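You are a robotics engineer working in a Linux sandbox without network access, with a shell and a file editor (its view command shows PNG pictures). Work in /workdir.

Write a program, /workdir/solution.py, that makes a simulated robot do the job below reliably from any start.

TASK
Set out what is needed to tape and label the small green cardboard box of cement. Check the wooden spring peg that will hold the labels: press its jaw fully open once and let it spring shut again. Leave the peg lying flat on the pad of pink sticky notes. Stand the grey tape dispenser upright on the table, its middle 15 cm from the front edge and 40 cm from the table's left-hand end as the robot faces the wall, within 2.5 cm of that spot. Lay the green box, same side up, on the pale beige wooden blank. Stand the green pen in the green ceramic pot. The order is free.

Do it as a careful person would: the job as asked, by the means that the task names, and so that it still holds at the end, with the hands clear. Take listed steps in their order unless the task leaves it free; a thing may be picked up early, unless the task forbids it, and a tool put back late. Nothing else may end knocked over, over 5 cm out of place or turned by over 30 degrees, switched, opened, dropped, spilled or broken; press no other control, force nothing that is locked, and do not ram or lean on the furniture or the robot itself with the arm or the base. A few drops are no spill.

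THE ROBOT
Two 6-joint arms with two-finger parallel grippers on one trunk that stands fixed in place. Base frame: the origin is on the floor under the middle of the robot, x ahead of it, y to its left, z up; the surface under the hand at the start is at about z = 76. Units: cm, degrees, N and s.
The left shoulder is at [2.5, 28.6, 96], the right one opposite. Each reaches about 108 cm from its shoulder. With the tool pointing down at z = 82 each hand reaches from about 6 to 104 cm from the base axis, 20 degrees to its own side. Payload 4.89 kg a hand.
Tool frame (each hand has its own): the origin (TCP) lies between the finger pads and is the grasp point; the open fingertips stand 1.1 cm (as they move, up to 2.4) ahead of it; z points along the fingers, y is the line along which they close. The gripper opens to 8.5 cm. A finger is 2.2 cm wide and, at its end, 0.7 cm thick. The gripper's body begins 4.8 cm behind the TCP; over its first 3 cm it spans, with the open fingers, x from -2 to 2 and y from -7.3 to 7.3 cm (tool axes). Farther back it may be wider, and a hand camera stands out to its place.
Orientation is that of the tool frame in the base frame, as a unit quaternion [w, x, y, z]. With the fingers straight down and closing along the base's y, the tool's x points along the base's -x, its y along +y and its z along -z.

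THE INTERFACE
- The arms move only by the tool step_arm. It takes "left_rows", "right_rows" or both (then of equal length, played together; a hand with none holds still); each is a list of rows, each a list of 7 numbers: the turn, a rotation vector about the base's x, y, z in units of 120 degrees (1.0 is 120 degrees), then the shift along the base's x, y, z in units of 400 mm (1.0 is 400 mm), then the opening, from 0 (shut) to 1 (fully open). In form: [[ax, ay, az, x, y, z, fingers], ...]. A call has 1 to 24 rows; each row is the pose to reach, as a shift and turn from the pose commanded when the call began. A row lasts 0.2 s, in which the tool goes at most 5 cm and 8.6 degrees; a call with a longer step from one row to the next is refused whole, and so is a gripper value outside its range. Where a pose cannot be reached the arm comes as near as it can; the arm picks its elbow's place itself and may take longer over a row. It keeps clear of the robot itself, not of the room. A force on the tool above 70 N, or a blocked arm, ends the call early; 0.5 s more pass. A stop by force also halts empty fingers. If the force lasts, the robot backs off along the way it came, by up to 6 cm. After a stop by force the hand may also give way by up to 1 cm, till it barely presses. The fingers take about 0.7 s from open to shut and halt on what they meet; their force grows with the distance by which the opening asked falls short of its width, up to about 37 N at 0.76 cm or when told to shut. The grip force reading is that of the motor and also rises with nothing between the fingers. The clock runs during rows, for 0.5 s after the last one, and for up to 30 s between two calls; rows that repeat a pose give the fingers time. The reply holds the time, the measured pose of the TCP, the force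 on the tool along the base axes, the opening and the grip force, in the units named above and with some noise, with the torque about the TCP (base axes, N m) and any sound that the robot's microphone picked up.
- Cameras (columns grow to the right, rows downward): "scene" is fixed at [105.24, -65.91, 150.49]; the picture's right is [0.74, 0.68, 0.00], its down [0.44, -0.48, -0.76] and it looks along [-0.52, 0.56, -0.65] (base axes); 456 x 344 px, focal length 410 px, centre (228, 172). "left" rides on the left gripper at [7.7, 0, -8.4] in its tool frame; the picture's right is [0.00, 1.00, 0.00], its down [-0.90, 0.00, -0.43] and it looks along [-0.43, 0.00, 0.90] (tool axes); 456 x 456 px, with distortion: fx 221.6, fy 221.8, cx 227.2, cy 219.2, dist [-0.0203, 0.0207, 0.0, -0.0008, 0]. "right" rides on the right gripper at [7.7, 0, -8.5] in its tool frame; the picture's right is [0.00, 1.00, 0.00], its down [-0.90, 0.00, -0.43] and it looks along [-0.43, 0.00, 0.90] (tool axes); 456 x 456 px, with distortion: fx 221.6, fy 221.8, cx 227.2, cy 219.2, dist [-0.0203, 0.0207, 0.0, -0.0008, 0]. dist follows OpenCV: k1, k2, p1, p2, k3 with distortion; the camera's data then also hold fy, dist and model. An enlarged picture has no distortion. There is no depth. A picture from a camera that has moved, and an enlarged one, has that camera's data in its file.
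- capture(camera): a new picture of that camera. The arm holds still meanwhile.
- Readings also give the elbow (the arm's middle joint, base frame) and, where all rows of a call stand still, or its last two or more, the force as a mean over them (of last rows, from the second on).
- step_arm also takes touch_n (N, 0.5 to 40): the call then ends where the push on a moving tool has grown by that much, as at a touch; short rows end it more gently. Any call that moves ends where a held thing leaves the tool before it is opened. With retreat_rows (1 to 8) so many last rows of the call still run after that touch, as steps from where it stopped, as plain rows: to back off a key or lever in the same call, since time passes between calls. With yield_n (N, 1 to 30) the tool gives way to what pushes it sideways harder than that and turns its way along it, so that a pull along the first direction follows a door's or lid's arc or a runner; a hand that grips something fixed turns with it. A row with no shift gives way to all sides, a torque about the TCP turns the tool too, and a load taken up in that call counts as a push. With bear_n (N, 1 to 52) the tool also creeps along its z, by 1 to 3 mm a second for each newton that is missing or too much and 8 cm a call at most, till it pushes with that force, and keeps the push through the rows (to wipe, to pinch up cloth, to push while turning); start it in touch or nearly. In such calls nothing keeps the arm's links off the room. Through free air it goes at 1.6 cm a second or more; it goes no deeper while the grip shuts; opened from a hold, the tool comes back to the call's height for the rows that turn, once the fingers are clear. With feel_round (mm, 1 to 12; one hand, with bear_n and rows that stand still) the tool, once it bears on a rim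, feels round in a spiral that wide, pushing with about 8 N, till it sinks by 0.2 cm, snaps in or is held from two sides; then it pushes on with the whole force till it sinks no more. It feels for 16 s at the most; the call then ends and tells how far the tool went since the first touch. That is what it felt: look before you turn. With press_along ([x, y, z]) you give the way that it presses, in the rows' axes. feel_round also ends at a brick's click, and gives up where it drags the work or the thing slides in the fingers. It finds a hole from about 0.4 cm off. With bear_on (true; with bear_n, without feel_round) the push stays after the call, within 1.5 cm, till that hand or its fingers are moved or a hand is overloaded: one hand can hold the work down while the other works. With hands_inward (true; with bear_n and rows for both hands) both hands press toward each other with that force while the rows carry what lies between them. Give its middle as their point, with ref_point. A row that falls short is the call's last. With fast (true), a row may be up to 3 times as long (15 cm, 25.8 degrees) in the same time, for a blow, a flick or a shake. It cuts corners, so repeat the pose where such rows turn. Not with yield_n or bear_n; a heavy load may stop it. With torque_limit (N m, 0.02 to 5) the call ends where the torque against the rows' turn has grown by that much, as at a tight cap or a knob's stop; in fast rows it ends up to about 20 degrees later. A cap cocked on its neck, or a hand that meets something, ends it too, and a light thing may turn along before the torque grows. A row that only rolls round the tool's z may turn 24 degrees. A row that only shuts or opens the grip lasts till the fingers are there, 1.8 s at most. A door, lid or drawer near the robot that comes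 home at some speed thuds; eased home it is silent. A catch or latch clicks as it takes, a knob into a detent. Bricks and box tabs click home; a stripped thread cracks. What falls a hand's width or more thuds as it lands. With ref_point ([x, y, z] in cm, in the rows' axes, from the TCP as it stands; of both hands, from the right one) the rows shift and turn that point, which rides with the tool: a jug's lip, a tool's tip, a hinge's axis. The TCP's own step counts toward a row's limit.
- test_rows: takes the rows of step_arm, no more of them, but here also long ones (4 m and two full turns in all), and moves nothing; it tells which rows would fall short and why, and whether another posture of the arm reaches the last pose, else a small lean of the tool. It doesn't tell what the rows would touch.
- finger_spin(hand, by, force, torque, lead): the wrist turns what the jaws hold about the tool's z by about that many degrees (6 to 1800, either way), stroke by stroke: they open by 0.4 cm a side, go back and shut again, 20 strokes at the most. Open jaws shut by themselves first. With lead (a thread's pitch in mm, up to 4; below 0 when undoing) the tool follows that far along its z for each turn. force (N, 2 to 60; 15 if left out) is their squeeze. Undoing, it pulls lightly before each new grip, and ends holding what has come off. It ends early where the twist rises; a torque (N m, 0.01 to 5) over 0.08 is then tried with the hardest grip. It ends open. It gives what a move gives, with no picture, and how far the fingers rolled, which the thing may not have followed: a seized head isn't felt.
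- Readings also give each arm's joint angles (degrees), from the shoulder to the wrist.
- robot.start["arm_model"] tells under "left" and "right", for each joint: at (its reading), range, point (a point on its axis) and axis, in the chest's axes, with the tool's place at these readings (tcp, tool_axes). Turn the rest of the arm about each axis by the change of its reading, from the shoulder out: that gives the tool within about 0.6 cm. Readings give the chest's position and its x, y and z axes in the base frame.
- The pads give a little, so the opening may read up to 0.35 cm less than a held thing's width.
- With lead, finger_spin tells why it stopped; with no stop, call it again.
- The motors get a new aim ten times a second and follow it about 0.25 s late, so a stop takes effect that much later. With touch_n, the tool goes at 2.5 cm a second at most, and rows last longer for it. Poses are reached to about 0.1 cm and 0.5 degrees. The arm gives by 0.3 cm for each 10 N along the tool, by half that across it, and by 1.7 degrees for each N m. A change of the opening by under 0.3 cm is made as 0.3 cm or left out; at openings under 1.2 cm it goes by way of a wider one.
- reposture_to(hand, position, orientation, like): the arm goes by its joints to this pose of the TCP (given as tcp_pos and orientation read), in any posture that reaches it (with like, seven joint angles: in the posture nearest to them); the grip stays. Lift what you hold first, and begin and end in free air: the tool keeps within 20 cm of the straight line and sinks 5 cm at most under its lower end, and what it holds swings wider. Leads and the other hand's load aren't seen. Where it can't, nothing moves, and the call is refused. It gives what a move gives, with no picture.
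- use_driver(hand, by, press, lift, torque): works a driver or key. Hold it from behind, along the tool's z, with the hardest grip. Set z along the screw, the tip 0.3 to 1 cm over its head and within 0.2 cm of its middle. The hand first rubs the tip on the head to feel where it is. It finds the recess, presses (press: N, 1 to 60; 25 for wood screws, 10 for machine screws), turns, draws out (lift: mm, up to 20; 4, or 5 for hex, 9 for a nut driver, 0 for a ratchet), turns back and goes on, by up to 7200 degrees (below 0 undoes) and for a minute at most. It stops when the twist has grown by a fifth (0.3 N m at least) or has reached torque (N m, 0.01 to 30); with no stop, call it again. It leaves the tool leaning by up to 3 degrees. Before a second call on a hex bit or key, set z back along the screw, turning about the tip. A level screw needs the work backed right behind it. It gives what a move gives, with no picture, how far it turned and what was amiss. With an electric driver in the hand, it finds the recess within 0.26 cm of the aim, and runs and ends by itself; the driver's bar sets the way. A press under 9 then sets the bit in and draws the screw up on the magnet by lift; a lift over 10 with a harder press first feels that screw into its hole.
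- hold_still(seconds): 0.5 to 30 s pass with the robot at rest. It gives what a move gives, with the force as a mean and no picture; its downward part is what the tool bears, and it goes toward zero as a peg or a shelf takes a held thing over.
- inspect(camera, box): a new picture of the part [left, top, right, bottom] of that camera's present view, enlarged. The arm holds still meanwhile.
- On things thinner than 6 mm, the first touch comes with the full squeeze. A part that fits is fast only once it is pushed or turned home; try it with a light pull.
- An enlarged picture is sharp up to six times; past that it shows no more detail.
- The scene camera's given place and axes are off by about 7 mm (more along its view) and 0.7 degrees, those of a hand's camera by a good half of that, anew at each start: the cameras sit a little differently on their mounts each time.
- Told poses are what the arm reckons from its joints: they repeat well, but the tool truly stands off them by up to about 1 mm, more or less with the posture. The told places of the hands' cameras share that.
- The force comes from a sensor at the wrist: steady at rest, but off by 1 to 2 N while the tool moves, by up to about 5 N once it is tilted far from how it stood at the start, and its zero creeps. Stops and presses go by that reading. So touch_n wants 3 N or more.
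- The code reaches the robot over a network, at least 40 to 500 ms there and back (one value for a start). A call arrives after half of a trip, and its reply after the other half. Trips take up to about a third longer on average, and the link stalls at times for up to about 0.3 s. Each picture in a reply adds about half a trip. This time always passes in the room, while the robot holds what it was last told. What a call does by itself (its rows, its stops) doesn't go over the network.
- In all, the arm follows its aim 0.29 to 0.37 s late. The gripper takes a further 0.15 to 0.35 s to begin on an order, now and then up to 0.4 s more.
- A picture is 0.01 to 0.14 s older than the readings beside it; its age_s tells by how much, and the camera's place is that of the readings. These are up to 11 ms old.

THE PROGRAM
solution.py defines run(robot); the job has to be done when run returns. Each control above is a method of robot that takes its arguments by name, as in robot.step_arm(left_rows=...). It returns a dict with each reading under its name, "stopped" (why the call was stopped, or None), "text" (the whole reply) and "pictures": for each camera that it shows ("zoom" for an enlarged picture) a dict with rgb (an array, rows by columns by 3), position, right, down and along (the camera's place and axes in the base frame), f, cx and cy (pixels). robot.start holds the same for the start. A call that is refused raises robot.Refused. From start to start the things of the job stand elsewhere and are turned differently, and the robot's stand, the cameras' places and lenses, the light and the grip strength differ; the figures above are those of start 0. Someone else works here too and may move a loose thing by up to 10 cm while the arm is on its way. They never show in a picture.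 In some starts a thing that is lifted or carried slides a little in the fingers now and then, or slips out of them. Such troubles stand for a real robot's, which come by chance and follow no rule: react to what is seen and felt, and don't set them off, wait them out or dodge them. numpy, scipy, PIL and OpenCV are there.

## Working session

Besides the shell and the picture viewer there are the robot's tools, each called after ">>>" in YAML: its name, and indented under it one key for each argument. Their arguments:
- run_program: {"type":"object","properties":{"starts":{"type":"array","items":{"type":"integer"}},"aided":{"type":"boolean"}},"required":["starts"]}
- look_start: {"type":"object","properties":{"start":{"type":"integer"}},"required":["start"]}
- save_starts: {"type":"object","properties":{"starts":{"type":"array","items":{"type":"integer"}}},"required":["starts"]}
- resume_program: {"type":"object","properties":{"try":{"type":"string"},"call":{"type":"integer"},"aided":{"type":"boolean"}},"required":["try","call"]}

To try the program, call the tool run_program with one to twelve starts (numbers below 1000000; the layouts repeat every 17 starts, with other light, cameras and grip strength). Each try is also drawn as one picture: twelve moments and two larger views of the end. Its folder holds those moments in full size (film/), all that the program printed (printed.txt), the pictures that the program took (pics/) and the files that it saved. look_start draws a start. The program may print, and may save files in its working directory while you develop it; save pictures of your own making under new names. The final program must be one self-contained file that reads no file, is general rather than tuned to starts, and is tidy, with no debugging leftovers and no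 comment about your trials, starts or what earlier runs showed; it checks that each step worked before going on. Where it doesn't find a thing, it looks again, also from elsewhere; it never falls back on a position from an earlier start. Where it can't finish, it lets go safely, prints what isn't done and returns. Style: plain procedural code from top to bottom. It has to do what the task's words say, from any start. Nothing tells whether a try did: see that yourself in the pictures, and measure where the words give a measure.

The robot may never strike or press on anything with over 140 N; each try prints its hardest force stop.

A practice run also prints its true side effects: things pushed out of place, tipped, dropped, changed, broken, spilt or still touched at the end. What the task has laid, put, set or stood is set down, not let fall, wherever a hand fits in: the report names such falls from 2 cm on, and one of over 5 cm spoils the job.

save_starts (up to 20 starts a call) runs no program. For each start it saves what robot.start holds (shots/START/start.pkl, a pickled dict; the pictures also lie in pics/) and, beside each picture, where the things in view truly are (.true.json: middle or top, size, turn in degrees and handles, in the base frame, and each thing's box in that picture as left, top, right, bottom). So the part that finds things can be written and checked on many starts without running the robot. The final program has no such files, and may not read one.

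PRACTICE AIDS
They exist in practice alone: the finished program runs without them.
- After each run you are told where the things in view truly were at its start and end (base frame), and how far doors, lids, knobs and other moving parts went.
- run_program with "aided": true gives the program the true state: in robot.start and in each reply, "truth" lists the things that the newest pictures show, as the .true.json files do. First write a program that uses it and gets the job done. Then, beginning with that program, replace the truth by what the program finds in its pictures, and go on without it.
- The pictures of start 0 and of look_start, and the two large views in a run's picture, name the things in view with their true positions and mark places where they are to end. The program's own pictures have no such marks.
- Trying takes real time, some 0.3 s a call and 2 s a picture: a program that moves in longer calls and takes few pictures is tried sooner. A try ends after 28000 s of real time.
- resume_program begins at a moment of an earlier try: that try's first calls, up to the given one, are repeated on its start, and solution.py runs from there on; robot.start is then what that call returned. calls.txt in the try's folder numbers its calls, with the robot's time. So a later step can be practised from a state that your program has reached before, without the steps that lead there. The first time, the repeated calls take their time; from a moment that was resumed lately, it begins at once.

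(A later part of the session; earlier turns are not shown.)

View /workdir/out/m_scene0.png

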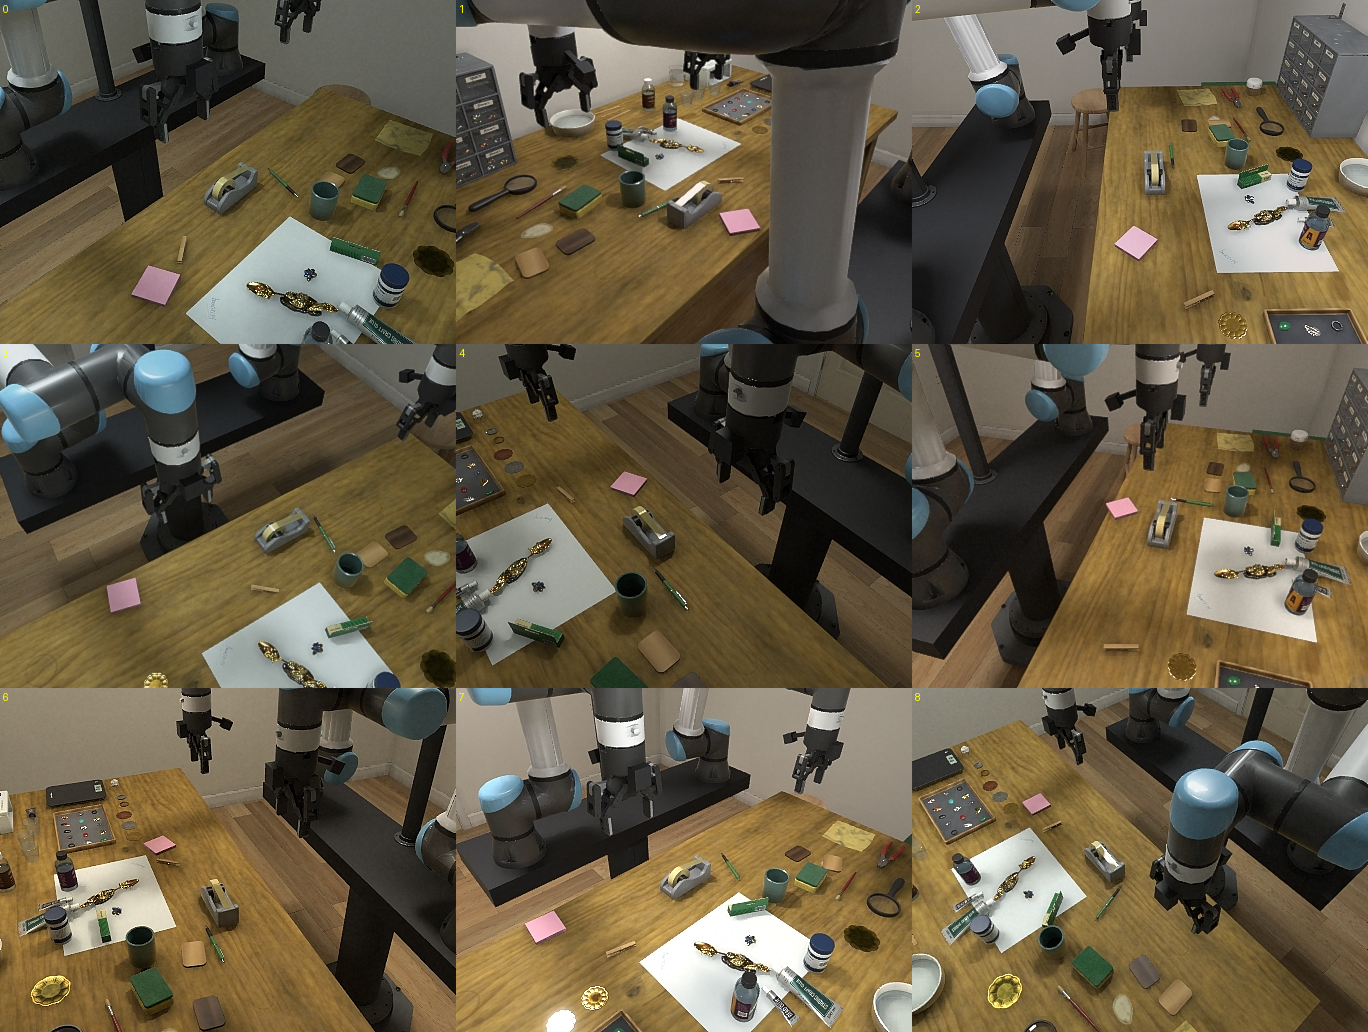

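View /workdir/out/m_left0.png

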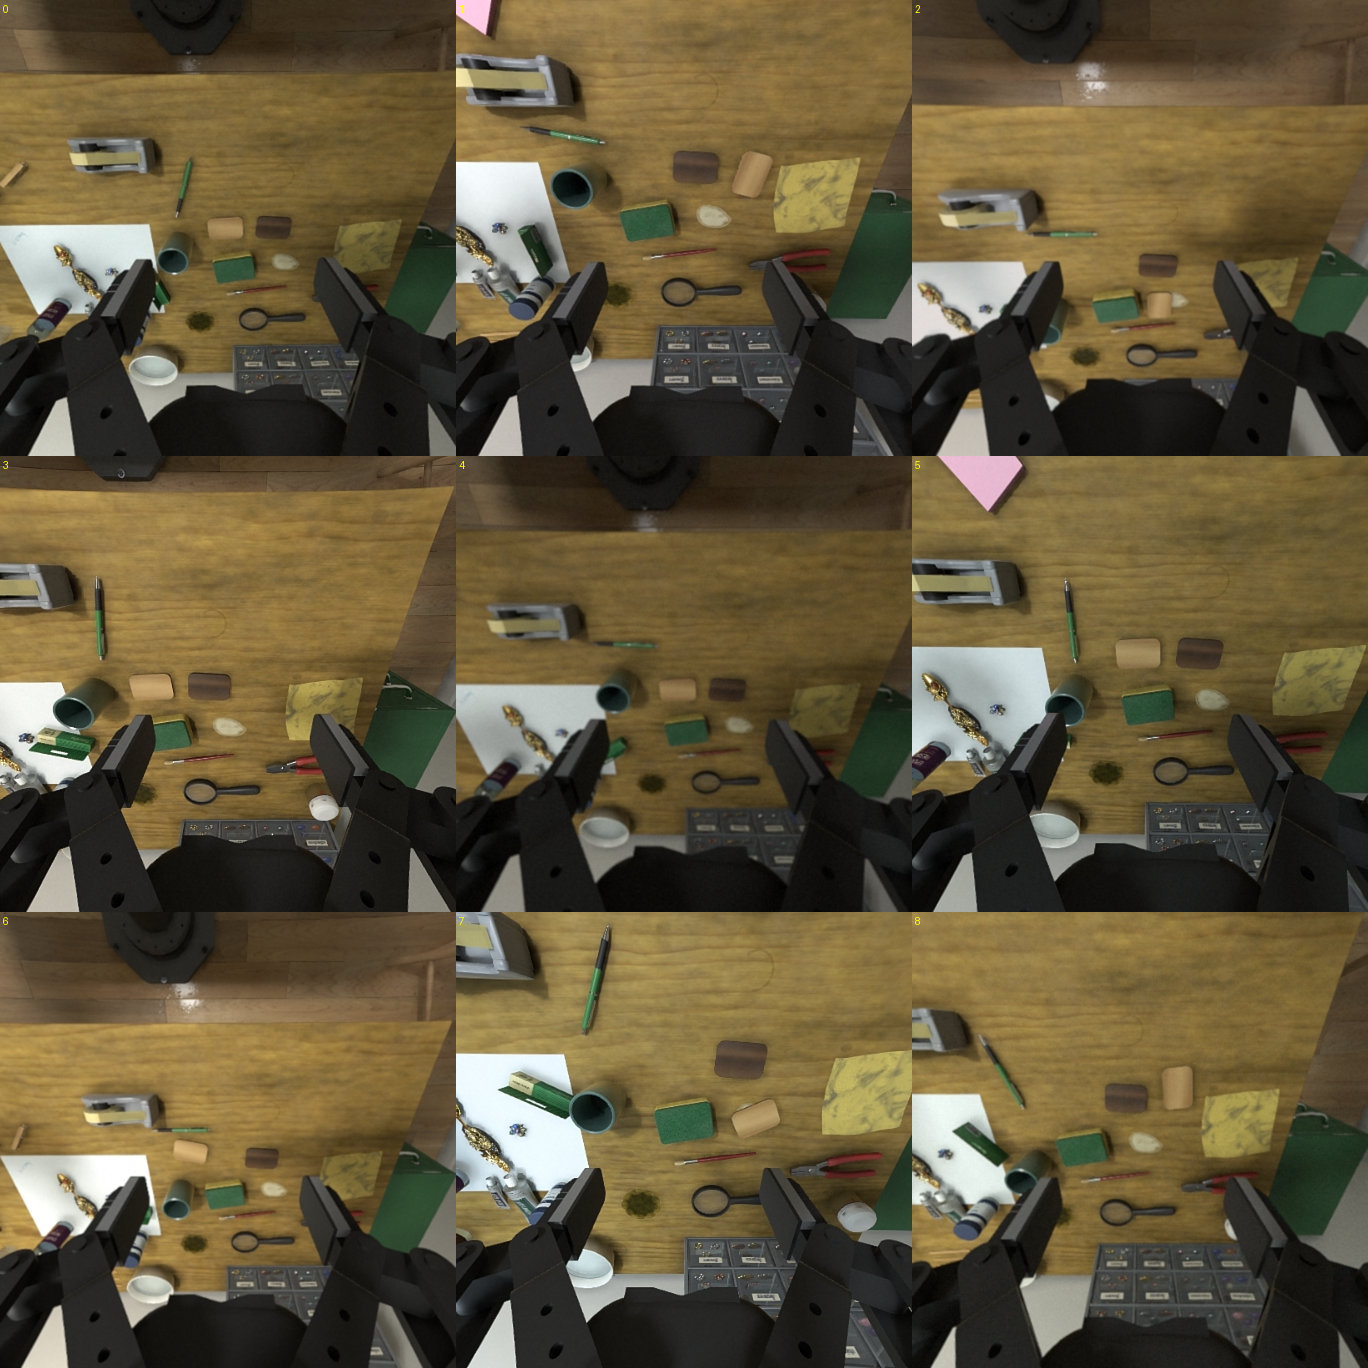

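View /workdir/out/m_left1.png

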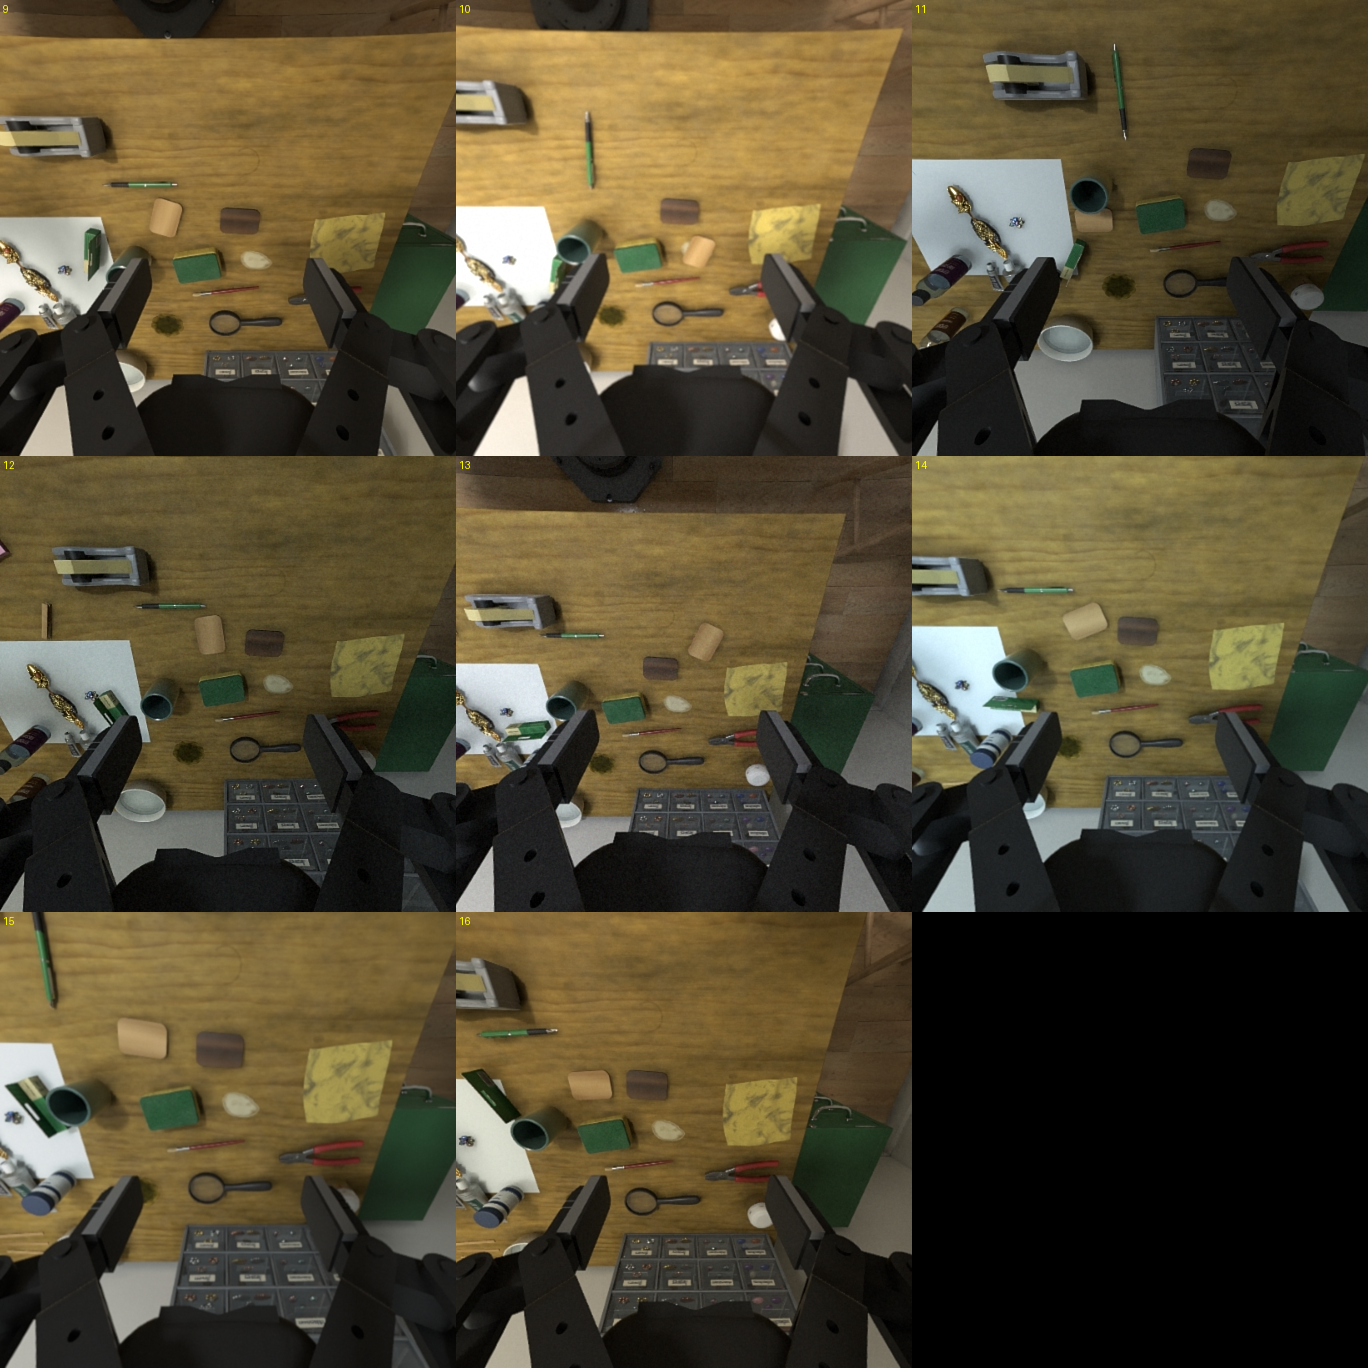

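```bash
cd /workdir; cat > dev/mot.py <<'E'
import math, time, pickle
import numpy as np
from scipy.spatial.transform import Rotation as Rot

S = {}
def rot_of(q):
    return Rot.from_quat([q[1], q[2], q[3], q[0]])
def down(yaw, pitch=0.0):
    return Rot.from_euler('z', yaw, degrees=True) * Rot.from_euler('y', 180 + pitch, degrees=True)
def init(robot):
    S['robot'] = robot; S['last'] = robot.start
    for h in ('left', 'right'):
        S[h] = dict(p=np.array(robot.start[h + '_tcp_pos'], float), r=rot_of(robot.start[h + '_orientation']), g=1.0)
    S['truth'] = {}
    note(robot.start)
def note(r):
    S['last'] = r
    for t in r.get('truth', []) or []:
        S['truth'].setdefault(t['name'], []).append(t)
def move(h, p=None, r=None, g=None, step=4.5, turn=8.0, hold=0, **kw):
    a = S[h]
    p = a['p'] if p is None else np.array(p, float)
    r = a['r'] if r is None else r
    g = a['g'] if g is None else g
    while True:
        d = p - a['p']; w = (r * a['r'].inv()).as_rotvec(degrees=True)
        n = max(1, math.ceil(max(np.linalg.norm(d) / step, np.linalg.norm(w) / turn)))
        m = min(n, 24 - hold)
        rows = [[*(w * (i + 1) / n / 120), *(d * (i + 1) / n / 40), g] for i in range(m)]
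        rows += [rows[-1]] * hold
        res = S['robot'].step_arm(**{h + '_rows': [[float(x) for x in q] for q in rows]}, **kw)
        note(res)
        a['g'] = g
        if res['stopped']:
            a['p'] = np.array(res[h + '_tcp_pos']); a['r'] = rot_of(res[h + '_orientation'])
            return res
        a['p'] = a['p'] + d * m / n
        a['r'] = Rot.from_rotvec(w * m / n, degrees=True) * a['r']
        if m == n:
            return res
E
cat > dev/e1.py <<'E'
def run(robot):
    init(robot)
    print(robot.start['truth'] if isinstance(robot.start['truth'],dict) else robot.start['truth'][:2])
    T = {k: v[0] for k, v in S['truth'].items()}
    def look(h, name, dz, yaw=0, pitch=0):
        c = np.array(T[name]['centre'])
        R = down(yaw, pitch)
        along = R.apply([-0.43, 0, 0.90]); cam = c - along * dz
        p = cam - R.apply([7.7, 0, -8.4])
        t0=time.time()
        r = move(h, p, R)
        print(name, p, time.time()-t0, list(r['pictures']), r['text'])
        t0=time.time()
        r = robot.inspect(camera=h, box=[114, 105, 342, 333])
        print(time.time()-t0, {k:(v.shape if k=='rgb' else v) for k,v in r['pictures']['zoom'].items()}, list(r['pictures']), r['text'])
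    look('right', 'spring peg', 20, 0)
    look('right', 'spring peg', 20, 40)
    look('right', 'spring peg', 20, 40, -25)
    look('right', 'spring peg', 20, -140, -20)
    move('right', [50,-40,110], down(0))
    look('left', 'tape dispenser', 28, 0)
    look('left', 'tape dispenser', 28, 90)
    look('left', 'pen', 28, 0)
    look('left', 'cement box', 28, 0)
    look('left', 'cement box', 28, -70)
    look('left', 'cement box', 28, 110)
    look('left', 'stick pot', 28, 0)
E
cat dev/mot.py dev/e1.py > solution.py
```

```text
(no output)
```

>>> run_program:
  starts: [0]
  aided: true

```text
start 0: the program ran to its end; ended at 34 s after 23 calls; force stops 0; side effects: none; picture: runs/002_start0/film.png
truly, at the start (base frame, cm): peg jaw middle [57.6, -28.2, 76.9], turned to -0.0 degrees (shut 0.0, open 14.0); spring peg middle [57.2, -27.7, 76.3], turned -52.0 degrees; sticky notes middle [60.1, -37.8, 76.5], turned -157.0 degrees; tape dispenser middle [53.1, -6.4, 79.6], turned -90.0 degrees; table front top [53.0, -20.0, 76.0], turned -90.0 degrees; pen middle [60.6, 6.1, 76.5], turned -18.0 degrees; stick pot middle [74.0, 4.0, 79.7], turned -90.0 degrees; cement box middle [86.6, -2.6, 78.3], turned -162.0 degrees; wood blank middle [70.0, 15.0, 76.3], turned -87.0 degrees; epoxy resin bottle cap middle [93.1, -29.8, 87.1], turned -88.0 degrees; wood blank middle [70.0, 26.0, 76.3], turned -94.0 degrees; spoon brooch middle [82.7, -21.8, 77.0], turned -90.0 degrees; paper sheet middle [83.0, -20.2, 76.0], its own corners [[69.1, -2.5, 76.0], [69.1, -38.0, 76.0], [97.0, -38.0, 76.0], [97.0, -2.5, 76.0]], 100% lying open; brooch base middle [70.0, -50.5, 76.1], turned -90.0 degrees; crystal cluster middle [82.4, -14.0, 76.5],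 turned -90.0 degrees; sponge middle [80.0, 17.0, 77.6]
truly, at the end (base frame, cm): peg jaw middle [57.6, -28.2, 76.9], turned to -0.0 degrees (shut 0.0, open 14.0); spring peg middle [57.2, -27.7, 76.3], turned -52.0 degrees; sticky notes middle [60.1, -37.8, 76.5], turned -157.0 degrees; tape dispenser middle [53.1, -6.4, 79.6], turned -90.0 degrees; table front top [53.0, -20.0, 76.0], turned -90.0 degrees; pen middle [60.6, 6.1, 76.5], turned -18.0 degrees; stick pot middle [74.0, 4.0, 79.7], turned -90.0 degrees; cement box middle [86.6, -2.6, 78.3], turned -162.0 degrees; wood blank middle [70.0, 15.0, 76.3], turned -87.0 degrees; sponge middle [80.0, 17.0, 77.6]; wood blank middle [70.0, 26.0, 76.3], turned -94.0 degrees; glue brush middle [88.5, 23.0, 76.5], turned -82.0 degrees; crystal cluster middle [82.4, -14.0, 76.5], turned -90.0 degrees; glue jar lid middle [97.0, -8.7, 83.8], turned -52.0 degrees; white glue jar middle [97.0, -8.7, 80.1], turned -52.0 degrees; scalloped plaque middle [100.7, 7.4, 76.2], turned -90.0 degrees
truly, parts that move: peg jaw turns from 0 (shut) to 14 (open) degrees: -0 at the start, -0 to -0 on the way, -0 at the end; cement box flap turns from 0 (shut) to 150 (open) degrees: -0 at the start, -0 to -0 on the way, -0 at the end
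ation: [0.003, 0.728, 0.685, 0.001]
left_contact_force: [0.3, 0.1, 0.2]
left_moment: [-0.01, 0.03, -0.01]
left_grip_width: 8.53
left_gripper_force: 0.0
left_joint angles: [19.0, 73.0, 0.0, 1.1, 74.4, 90.0, -74.5]
left_elbow: [44.18, 28.1, 108.39]
left hand out of reach, approached as far as the arm can: row 4 (row 4: joint 3 at its end (1 is at the shoulder); short by 0.6 cm and 8.0 degrees)
right_tcp_pos: [49.98, -40.0, 109.97]
right_orientation: [0.0, -0.001, 1.0, 0.0]
right_contact_force: [-0.7, 0.5, 0.3]
right_moment: [-0.08, -0.09, 0.01]
right_grip_width: 8.53
right_gripper_force: 0.1
right_joint angles: [-15.1, -9.6, 0.0, 105.0, 95.5, 90.0, -15.2]
right_elbow: [-0.73, -39.52, 137.91]
left joints allow a turn about the tool's z of: [100.0, -250.0]
chest position: [-0.0, -0.0, 96.0]
chest axes: [[1.0, 0.0, 0.0], [0.0, 1.0, 0.0], [0.0, 0.0, 1.0]]
0.9773304462432861 {'position': array([ 85.62,   8.11, 103.53]), 'right': array([ 0.9982, -0.0608,  0.0064]), 'down': array([-0.0576, -0.9004,  0.4313]), 'along': array([-0.0205, -0.4308, -0.9022]), 'f': 441.0, 'cx': 225.9, 'cy': 228.3, 'age_s': 0.04, 'rgb': (456, 456, 3)} ['zoom'] 1.99 times; it has an f, cx and cy of its own
stick pot [69.66  4.   96.5 ] 5.369691371917725 [] clock: 34.0
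left_tcp_pos: [68.79, 9.96, 96.27]
left_orientation: [0.003, 0.995, -0.098, -0.001]
left_contact_force: [0.3, -0.3, -0.1]
left_moment: [0.05, 0.02, -0.02]
left_grip_width: 8.53
left_gripper_force: 0.1
left_joint angles: [15.9, 31.0, 0.0, 76.8, 107.7, 89.6, -175.4]
left_elbow: [26.82, 35.29, 132.41]
left hand out of reach, approached as far as the arm can: row 13 (row 13: joint 6 at its end (1 is at the shoulder); short by 0.8 cm and 4.0 degrees)
right_tcp_pos: [49.98, -39.99, 109.97]
right_orientation: [0.0, -0.001, 1.0, 0.0]
right_contact_force: [0.1, -0.3, 0.2]
right_moment: [0.03, 0.03, -0.01]
right_grip_width: 8.53
right_gripper_force: 0.0
right_joint angles: [-15.1, -9.6, 0.0, 105.0, 95.4, 90.0, -15.2]
right_elbow: [-0.73, -39.52, 137.91]
left joints allow a turn about the tool's z of: [0.0, -350.0]
chest position: [-0.01, -0.0, 96.0]
chest axes: [[1.0, 0.0, 0.0], [0.0, 1.0, 0.0], [0.0, 0.0, 1.0]]
0.8080613613128662 {'position': array([ 76.28,   8.41, 104.75]), 'right': array([-0.197 , -0.9803,  0.0071]), 'down': array([-0.8837,  0.1808,  0.4316]), 'along': array([-0.4243,  0.0789, -0.902 ]), 'f': 441.0, 'cx': 225.9, 'cy': 228.3, 'age_s': 0.039, 'rgb': (456, 456, 3)} ['zoom'] 1.99 times; it has an f, cx and cy of its own
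```

```bash
cd /workdir; ls runs/002_start0 runs/002_start0/pics; cat runs/002_start0/calls.txt | cut -c1-200; head -c 3000 runs/002_start0/printed.txt; cat > dev/mont.py <<'E'
import sys,glob,os
from PIL import Image, ImageDraw
def mont(files,out,cols=3,size=None):
    ims=[Image.open(f).convert('RGB') for f in files]
    w=size or max(i.width for i in ims); h=size or max(i.height for i in ims)
    rows=(len(ims)+cols-1)//cols
    M=Image.new('RGB',(w*cols,h*rows))
    for k,(f,im) in enumerate(zip(files,ims)):
        if size: 
            s=size/max(im.size); im=im.resize((int(im.width*s),int(im.height*s)),Image.LANCZOS)
        ImageDraw.Draw(im).text((3,3),'/'.join(f.split('/')[-3:]).replace('/pics',''),fill=(255,0,255)); M.paste(im,((k%cols)*w,(k//cols)*h))
    M.save(out)
if __name__=='__main__':
    mont(sys.argv[4:],sys.argv[1],int(sys.argv[2]),int(sys.argv[3]) or None)
E
python3 dev/mont.py out/a.png 4 0 runs/002_start0/pics/*zoom*.png
```

```text
runs/002_start0:
calls.txt
film
film.png
pics
printed.txt
solution.py

runs/002_start0/pics:
000_left.json
000_left.png
000_right.json
000_right.png
000_scene.json
000_scene.png
002_zoom.json
002_zoom.png
004_zoom.json
004_zoom.png
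007_zoom.json
007_zoom.png
010_zoom.json
010_zoom.png
014_zoom.json
014_zoom.png
016_zoom.json
016_zoom.png
019_zoom.json
019_zoom.png
021_zoom.json
021_zoom.png
023_zoom.json
023_zoom.png
026_zoom.json
026_zoom.png
028_zoom.json
028_zoom.png
1 1.9 s step_arm
2 2.0 s inspect
3 3.8 s step_arm
4 3.8 s inspect
5 5.4 s step_arm
6 5.5 s inspect
7 10.9 s step_arm
8 11.0 s inspect
9 15.3 s step_arm
10 17.5 s step_arm
11 17.6 s inspect
12 20.8 s step_arm
13 20.8 s inspect
14 24.0 s step_arm
15 24.1 s inspect
16 26.3 s step_arm
17 26.4 s inspect
18 28.9 s step_arm
19 29.0 s inspect
20 30.6 s step_arm
21 30.7 s inspect
22 34.0 s step_arm
23 34.1 s inspect
[{'name': 'peg jaw', 'centre': [57.6, -28.2, 76.9], 'moves': 'turns', 'axis': [-0.79, -0.61, 0.0], 'pivot': [57.1, -27.6, 76.6], 'now': -0.0, 'shut_open': [0.0, 14.0]}, {'name': 'spring peg', 'centre': [57.2, -27.7, 76.3], 'size': [7.2, 1.0, 0.6], 'yaw': -52.0, 'tilt': 0, 'foot_top_z': [76.0, 76.6]}]
spring peg [ 56.3 -27.7  85.9] 4.389737606048584 [] clock: 1.9
left_tcp_pos: [53.85, 15.67, 113.06]
left_orientation: [0.0, 0.0, 1.0, 0.0]
left_contact_force: [0.1, -0.1, 0.0]
left_moment: [0.03, 0.01, -0.01]
left_grip_width: 8.53
left_gripper_force: 0.1
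left_joint angles: [14.7, 5.1, 0.0, 86.5, 91.6, 90.0, 14.6]
left_elbow: [9.5, 40.4, 138.3]
right_tcp_pos: [56.26, -27.68, 85.94]
right_orientation: [-0.001, 0.0, 1.0, 0.0]
right_contact_force: [0.2, 0.2, -0.1]
right_moment: [-0.04, 0.01, 0.01]
right_grip_width: 8.53
right_gripper_force: 0.1
right_joint angles: [1.0, 16.1, 0.0, 116.8, 132.8, 90.0, 1.1]
right_elbow: [17.8, -41.1, 136.79]
right joints allow a turn about the tool's z of: [170.0, -170.0]
chest position: [-0.0, -0.0, 96.0]
chest axes: [[1.0, 0.0, -0.0001], [0.0, 1.0, 0.0], [0.0001, 0.0, 1.0]]
0.8846259117126465 {'position': array([ 48.52, -27.54,  94.34]), 'right': array([1.4e-03, 1.0e+00, 8.0e-04]), 'down': array([ 0.9029, -0.0017,  0.4299]), 'along': array([ 4.299e-01,  2.000e-04, -9.029e-01]), 'f': 441.0, 'cx': 225.9, 'cy': 228.3, 'age_s': 0.025, 'rgb': (456, 456, 3)} ['zoom'] 1.99 times; it has an f, cx and cy of its own
spring peg [ 56.51056    -28.27850885  85.9       ] 3.8055546283721924 [] clock: 3.8
left_tcp_pos: [53.85, 15.66, 113.06]
left_orientation: [0.0, 0.0, 1.0, 0.0]
left_contact_force: [0.0, 0.0, 0.1]
left_moment: [0.0, 0.0, -0.01]
left_grip_width: 8.53
left_gripper_force: 0.0
left_joint angles: [14.6, 5.1, 0.0, 86.5, 91.6, 90.0, 14.6]
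left_elbow: [9.5, 40.4, 138.3]
right_tcp_pos: [56.54, -28.26, 85.91]
right_orientation: [0.0, -0.343, 0.939, 0.001]
right_contact_force: [0.3, -0.3, -0.1]
right_moment: [0.05, 0.06, 0.0]
right_grip_width: 8.53
right_gripper_force: 0.1
right_joint angles: [0.3, 16.3, 0.0, 116.6, 132.8, 89.9, -39.8]
right_elbow: [17.9, -41.22, 136.78]
right joints allow a turn about the tool's z of: [210.0, -130.0]
chest position: [-0.0, -0.0, 96.0]
chest axes: [[1.0, 0.0, 0.0], [0.0, 1.0, 0.0], [0.0, 0.0, 1.0]]
0.744495153427124 {'position': array([ 50.6 , -33.1 ,  94.31]), 'right': array([-0.6438,  0.7652,  0.0022]), 'down': array([0.6912, 0.5802, 0.4311]), 'along': array([ 0.3285,  0.279 , -0.9023]), 'f': 441.0, 'cx': 225.9, 'cy': 228.3, 'age_s': 0.017, 'rgb': (456, 456, 3)} ['zoom'] 1.99 times; it has an f, cx and cy of its own
spring peg [ 53.4672092  -30.83218338  84.62019832] 3.405623435974121 [] clock: 5.4
left_tcp_pos: [53.85, 15.65, 113.06]
left_orientation: [0.0, 0.0, 1.0, 0.0]
left_contact_force: [-0.1, -0.2, 0.3]
left_moment: [0.02, -0.03, -0.01]
left_grip_width: 8.53
left_gripper_force: 0.2
left_joint angles: [14.6, 5.1, 0.0, 86.5, 91.6, 90.0, 14.6]
left_elbow: [9.5, 40.4, 138.3]
right_tcp_pos: [
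```

View /workdir/out/a.png

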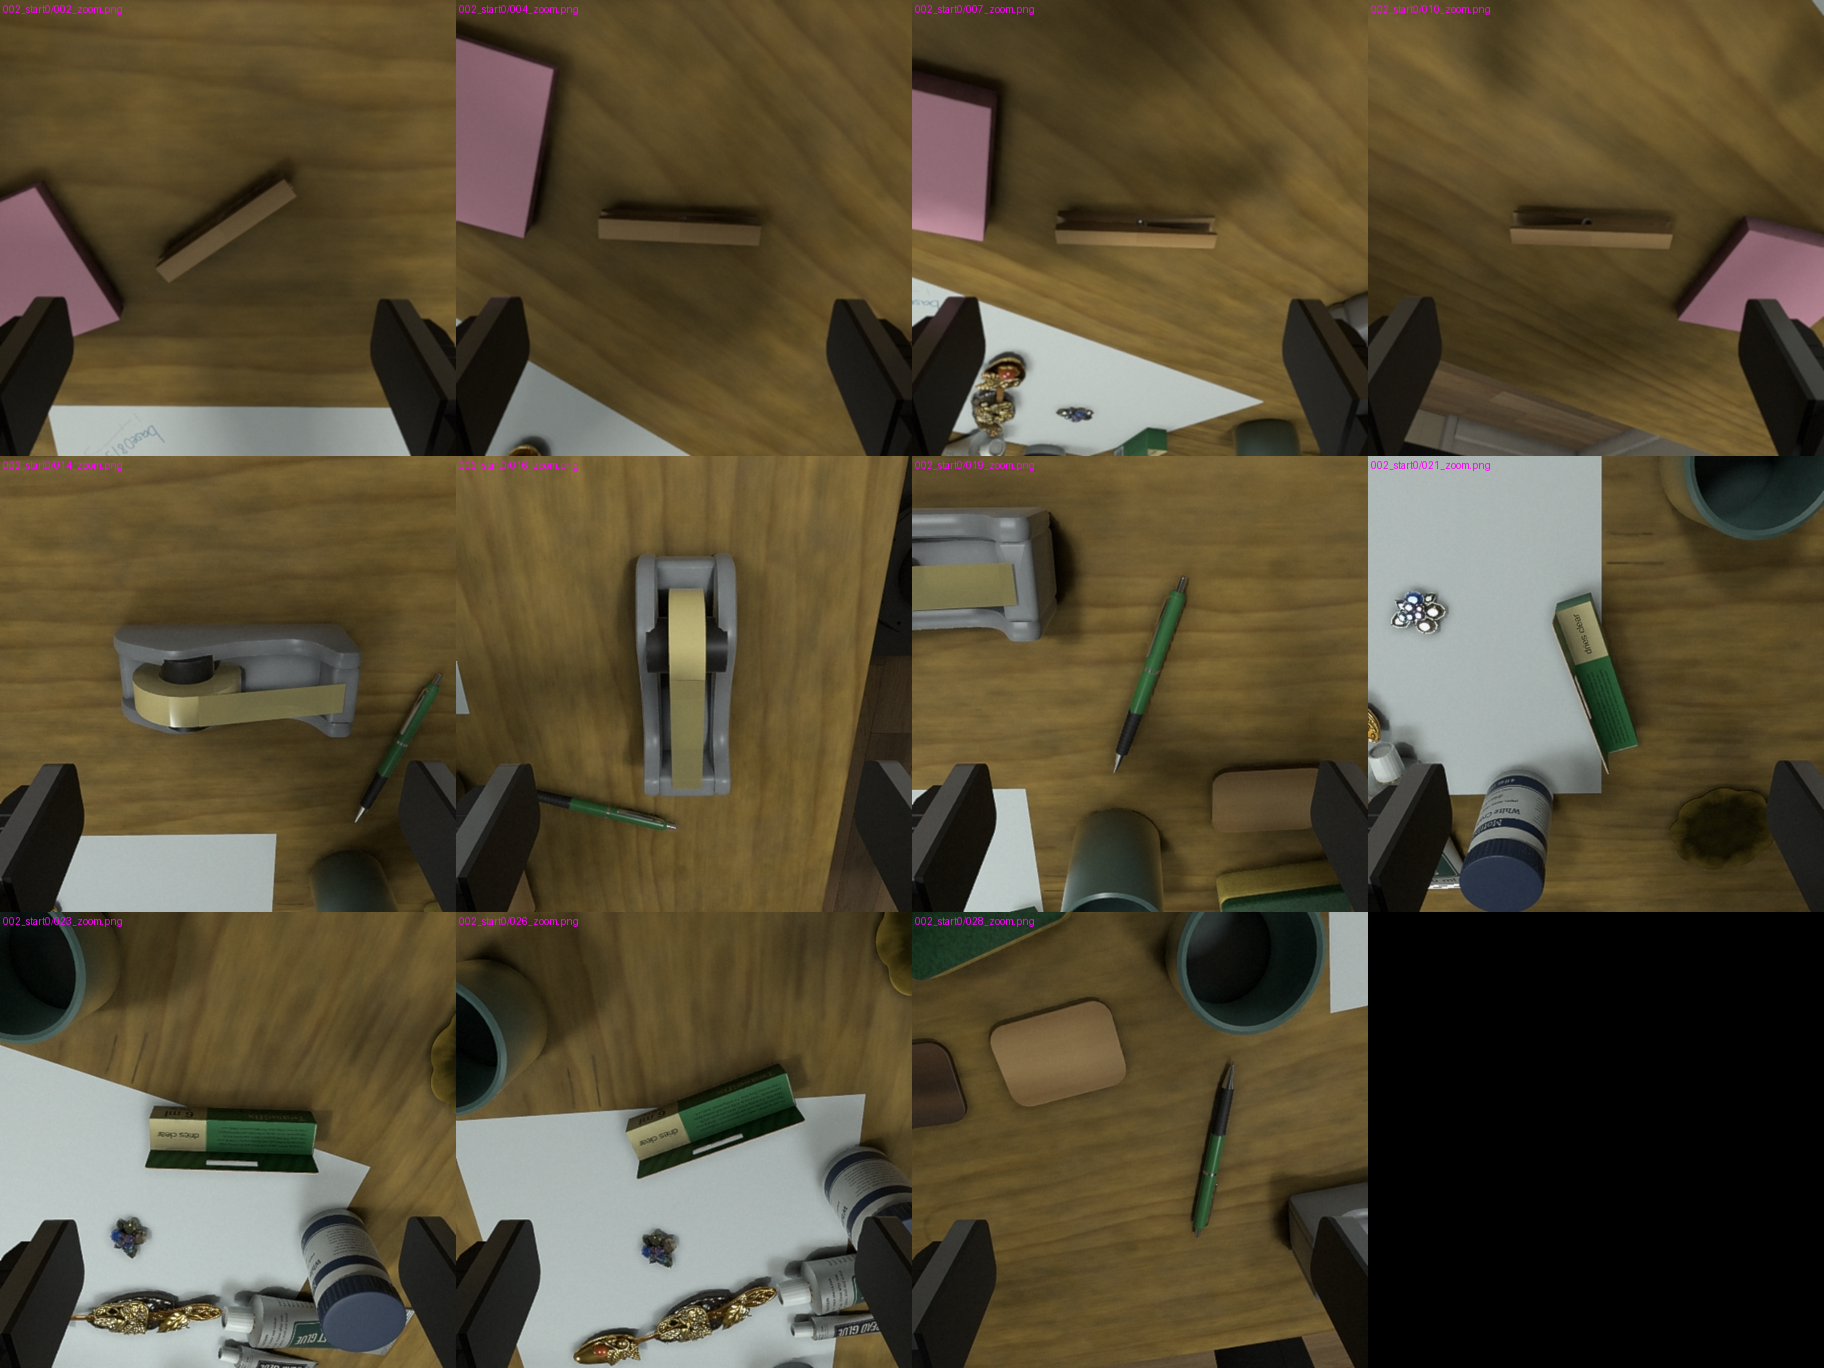

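```bash
cd /workdir; cat > dev/e2.py <<'E'
def tr(r, name):
    return [t for t in (r.get('truth') or []) if t['name'] == name]
def run(robot):
    init(robot)
    T = {k: v[0] for k, v in S['truth'].items()}
    h='right'
    def rep(tag, r, h=h):
        print(tag, r[h+'_tcp_pos'], r[h+'_contact_force'], r[h+'_moment'], r[h+'_grip_width'], r[h+'_gripper_force'], r['stopped'], [l for l in r['text'].split('\n') if not l.startswith(('left_','right_','chest','clock','left joints','right joints'))])
    r = robot.test_rows(right_rows=[[0,0,0,0.2,0,0,1],[0,0,0,2,0,0,1]]); print(r)
    r = robot.test_rows(right_rows=[[0,0,0,0.2,0,0,1]]); print(r)
    for g in (1.0, 0.7, 0.3, 0.0):
        move(h, [48,-40,80], down(0), g, hold=4)
        r = move(h, [48,-40,76], step=0.4, touch_n=4); rep('touch %s'%g, r)
        r = robot.hold_still(seconds=0.5); rep(' hold', r)
        move(h, [48,-40,80])
    c = np.array(T['spring peg']['centre']); yaw = T['spring peg']['yaw']
    u = np.array([math.cos(math.radians(yaw)), math.sin(math.radians(yaw)), 0])
    move(h, [48,-40,86], g=1)
    R = down(yaw+90, -35)
    cam = c - R.apply([-0.43, 0, 0.90]) * 20
    move(h, cam - R.apply([7.7, 0, -8.4]), R)
    robot.inspect(camera=h, box=[177, 169, 277, 269])
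    p = c - u*3.5; p[2] = 84
    move(h, p, down(yaw+90), 0, hold=4)
    robot.capture(camera=h)
    robot.inspect(camera='scene', box=[110, 90, 290, 290])
    p[2]=80.5; move(h, p)
    for z in np.arange(80.0, 77.9, -0.15):
        p[2]=z; r = move(h, p, hold=2); rep('press %.2f'%z, r)
        r2 = robot.capture(camera=h); print('   ', [t.get('now') for t in tr(r2,'peg jaw')], [(t['centre'],t['tilt'],t['yaw']) for t in tr(r2,'spring peg')])
        if abs(r[h+'_contact_force'][2])>30: break
    robot.inspect(camera=h, box=[114, 170, 342, 398])
    p[2]=84; r=move(h,p); rep('up', r)
    r2 = robot.capture(camera=h); print('   ', tr(r2,'peg jaw'), tr(r2,'spring peg'))
    # peg pick
    move(h, [c[0],c[1],84], down(yaw), 0.35, hold=2)
    r=move(h, [c[0],c[1],78.55], step=1); rep('at peg', r)
    robot.capture(camera=h)
    r=move(h, g=0); rep('shut', r)
    r=move(h, [c[0],c[1],84]); rep('lift', r)
    r2 = robot.capture(camera=h); print('   ', tr(r2,'peg jaw'), tr(r2,'spring peg'))
    d = np.array(T['sticky notes']['centre'])
    move(h, [d[0],d[1],84], down(T['sticky notes']['yaw']+90))
    robot.capture(camera=h)
    move(h, [d[0],d[1],80.5])
    r=move(h, [d[0],d[1],78.5], step=0.3, touch_n=3); rep('down', r)
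    r=move(h, g=0.35); rep('open', r)
    move(h, [d[0],d[1],88]); r2 = robot.capture(camera=h); print('   ', tr(r2,'peg jaw'), tr(r2,'spring peg'))
    move(h, [45,-55,105], down(0), 1)
    h='left'
    c = np.array(T['tape dispenser']['centre'])
    move(h, [c[0],c[1],92], down(90))
    r=move(h, [c[0],c[1],79.5], step=2); rep('at disp', r, h)
    robot.capture(camera=h)
    r=move(h, g=0); rep('shut', r, h)
    r=move(h, [c[0],c[1],83], step=1, hold=3); rep('lift', r, h)
    r2 = robot.capture(camera=h); print('   ', tr(r2,'tape dispenser'))
    robot.inspect(camera='scene', box=[140, 40, 320, 240])
    r=move(h, [55,20,83], step=3, hold=3); rep('carry', r, h)
    r=move(h, [55,20,78.5], step=0.4, touch_n=5); rep('down', r, h)
    r=move(h, g=1); rep('open', r, h)
    r=move(h, [55,20,95]); r2 = robot.capture(camera=h); print('   ', tr(r2,'tape dispenser'))
E
cat dev/mot.py dev/e2.py > solution.py
```

```text
(no output)
```

>>> run_program:
  starts: [0]
  aided: true

```text
start 0: the program ran to its end; ended at 91 s after 82 calls; force stops 0; side effects: none; picture: runs/003_start0/film.png
truly, at the start (base frame, cm): peg jaw middle [57.6, -28.2, 76.9], turned to -0.0 degrees (shut 0.0, open 14.0); spring peg middle [57.2, -27.7, 76.3], turned -52.0 degrees; sticky notes middle [60.1, -37.8, 76.5], turned -157.0 degrees; tape dispenser middle [53.1, -6.4, 79.6], turned -90.0 degrees; table front top [53.0, -20.0, 76.0], turned -90.0 degrees; pen middle [60.6, 6.1, 76.5], turned -18.0 degrees; stick pot middle [74.0, 4.0, 79.7], turned -90.0 degrees; cement box middle [86.6, -2.6, 78.3], turned -162.0 degrees; wood blank middle [70.0, 15.0, 76.3], turned -87.0 degrees; epoxy resin bottle cap middle [93.1, -29.8, 87.1], turned -88.0 degrees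; wood blank middle [70.0, 26.0, 76.3], turned -94.0 degrees; spoon brooch middle [82.7, -21.8, 77.0], turned -90.0 degrees; paper sheet middle [83.0, -20.2, 76.0], its own corners [[69.1, -2.5, 76.0], [69.1, -38.0, 76.0], [97.0, -38.0, 76.0], [97.0, -2.5, 76.0]], 100% lying open; brooch base middle [70.0, -50.5, 76.1], turned -90.0 degrees; crystal cluster middle [82.4, -14.0, 76.5], turned -90.0 degrees; sponge middle [80.0, 17.0, 77.6]
truly, at the end (base frame, cm): peg jaw middle [60.4, -38.5, 77.9], turned to -0.0 degrees (shut 0.0, open 14.0); spring peg middle [60.2, -37.9, 77.3], turned -67.0 degrees; sticky notes middle [60.1, -37.8, 76.5], turned -157.0 degrees; tape dispenser middle [54.9, 19.0, 79.6], turned -90.0 degrees; table front top [53.0, -20.0, 76.0], turned -90.0 degrees; pen middle [60.6, 6.1, 76.5], turned -18.0 degrees; stick pot middle [74.0, 4.0, 79.7], turned -90.0 degrees; cement box middle [86.6, -2.6, 78.3], turned -162.0 degrees; wood blank middle [70.0, 15.0, 76.3], turned -87.0 degrees; wood blank middle [70.0, 26.0, 76.3], turned -94.0 degrees; sponge middle [80.0, 17.0, 77.6]; glue brush middle [88.5, 23.0, 76.5], turned -82.0 degrees; brooch base middle [70.0, -50.5, 76.1], turned -90.0 degrees; brooch base middle [70.3, -58.5, 76.1], turned -77.0 degrees; brooch base middle [70.6, -66.5, 76.1], turned -64.0 degrees; polishing cloth middle [76.0, 49.0, 76.1], its own corners [[68.2, 55.3, 76.1], [69.6, 41.5, 76.1], [83.4, 43.1, 76.1], [81.8, 56.8, 76.1]], 96% lying open
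truly, parts that move: peg jaw turns from 0 (shut) to 14 (open) degrees: -0 at the start, -0 to 14 on the way, -0 at the end
0.02] 0.97 36.9 None []
lift [57.2, -27.66, 83.97] [-0.6, -0.5, -0.4] [0.07, -0.07, 0.0] 0.97 36.7 None []
    [{'name': 'peg jaw', 'centre': [57.7, -28.3, 82.4], 'moves': 'turns', 'axis': [-0.79, -0.61, 0.02], 'pivot': [57.2, -27.6, 82.0], 'now': -0.0, 'shut_open': [0.0, 14.0]}] [{'name': 'spring peg', 'centre': [57.3, -27.8, 81.7], 'size': [7.2, 1.0, 0.6], 'yaw': -52.0, 'tilt': 1, 'foot_top_z': [81.4, 82.0]}]
down [60.13, -37.76, 79.68] [0.1, 0.5, 0.8] [-0.07, -0.02, 0.02] 0.97 36.4 stopped in row 5 (right hand): the force on the tool changed by as much as was asked; the commanded pose now lies on the row's line, as far along as the tool got ["stopped in row 5 (right hand): the force on the tool changed by as much as was asked; the commanded pose now lies on the row's line, as far along as the tool got"]
open [60.13, -37.76, 79.68] [-0.3, 0.3, 0.1] [-0.05, -0.03, 0.01] 3.0 0.0 None []
    [{'name': 'peg jaw', 'centre': [60.4, -38.5, 77.9], 'moves': 'turns', 'axis': [-0.92, -0.39, 0.0], 'pivot': [60.1, -37.7, 77.6], 'now': -0.0, 'shut_open': [0.0, 14.0]}] [{'name': 'spring peg', 'centre': [60.2, -37.9, 77.3], 'size': [7.2, 1.0, 0.6], 'yaw': -67.0, 'tilt': 0, 'foot_top_z': [77.0, 77.6]}]
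at disp [53.1, -6.42, 79.55] [-0.2, 0.2, 0.8] [-0.03, -0.05, 0.0] 8.53 0.0 None []
shut [53.1, -6.4, 79.55] [1.2, 0.3, 0.7] [0.05, 0.08, 0.04] 5.8 37.2 None []
lift [53.09, -6.39, 83.02] [0.5, 0.0, -6.4] [-0.02, 0.05, -0.02] 5.8 36.2 None []
    [{'name': 'tape dispenser', 'centre': [53.1, -6.4, 83.1], 'size': [15.0, 5.8, 7.2], 'yaw': -90.0, 'tilt': 0, 'foot_top_z': [79.5, 86.7]}]
carry [54.99, 19.97, 83.01] [0.1, 0.0, 0.5] [0.0, -0.01, -0.02] 4.77 0.1 stopped in row 12 (left hand): the held thing left the tool; the commanded pose is now the measured one ['stopped in row 12 (left hand): the held thing left the tool; the commanded pose is now the measured one']
down [54.91, 19.96, 83.0] [0.2, -0.1, 0.3] [-0.05, -0.01, -0.06] 1.89 37.2 stopped in row 2 (left hand): the force on the tool changed by as much as was asked; the commanded pose now lies on the row's line, as far along as the tool got ["stopped in row 2 (left hand): the force on the tool changed by as much as was asked; the commanded pose now lies on the row's line, as far along as the tool got"]
open [55.02, 19.95, 83.02] [-0.1, 0.2, 0.4] [-0.04, -0.03, 0.0] 8.48 0.0 None []
    [{'name': 'tape dispenser', 'centre': [54.9, 19.0, 79.6], 'size': [15.0, 5.8, 7.2], 'yaw': -90.0, 'tilt': 0, 'foot_top_z': [76.0, 83.2]}]
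```

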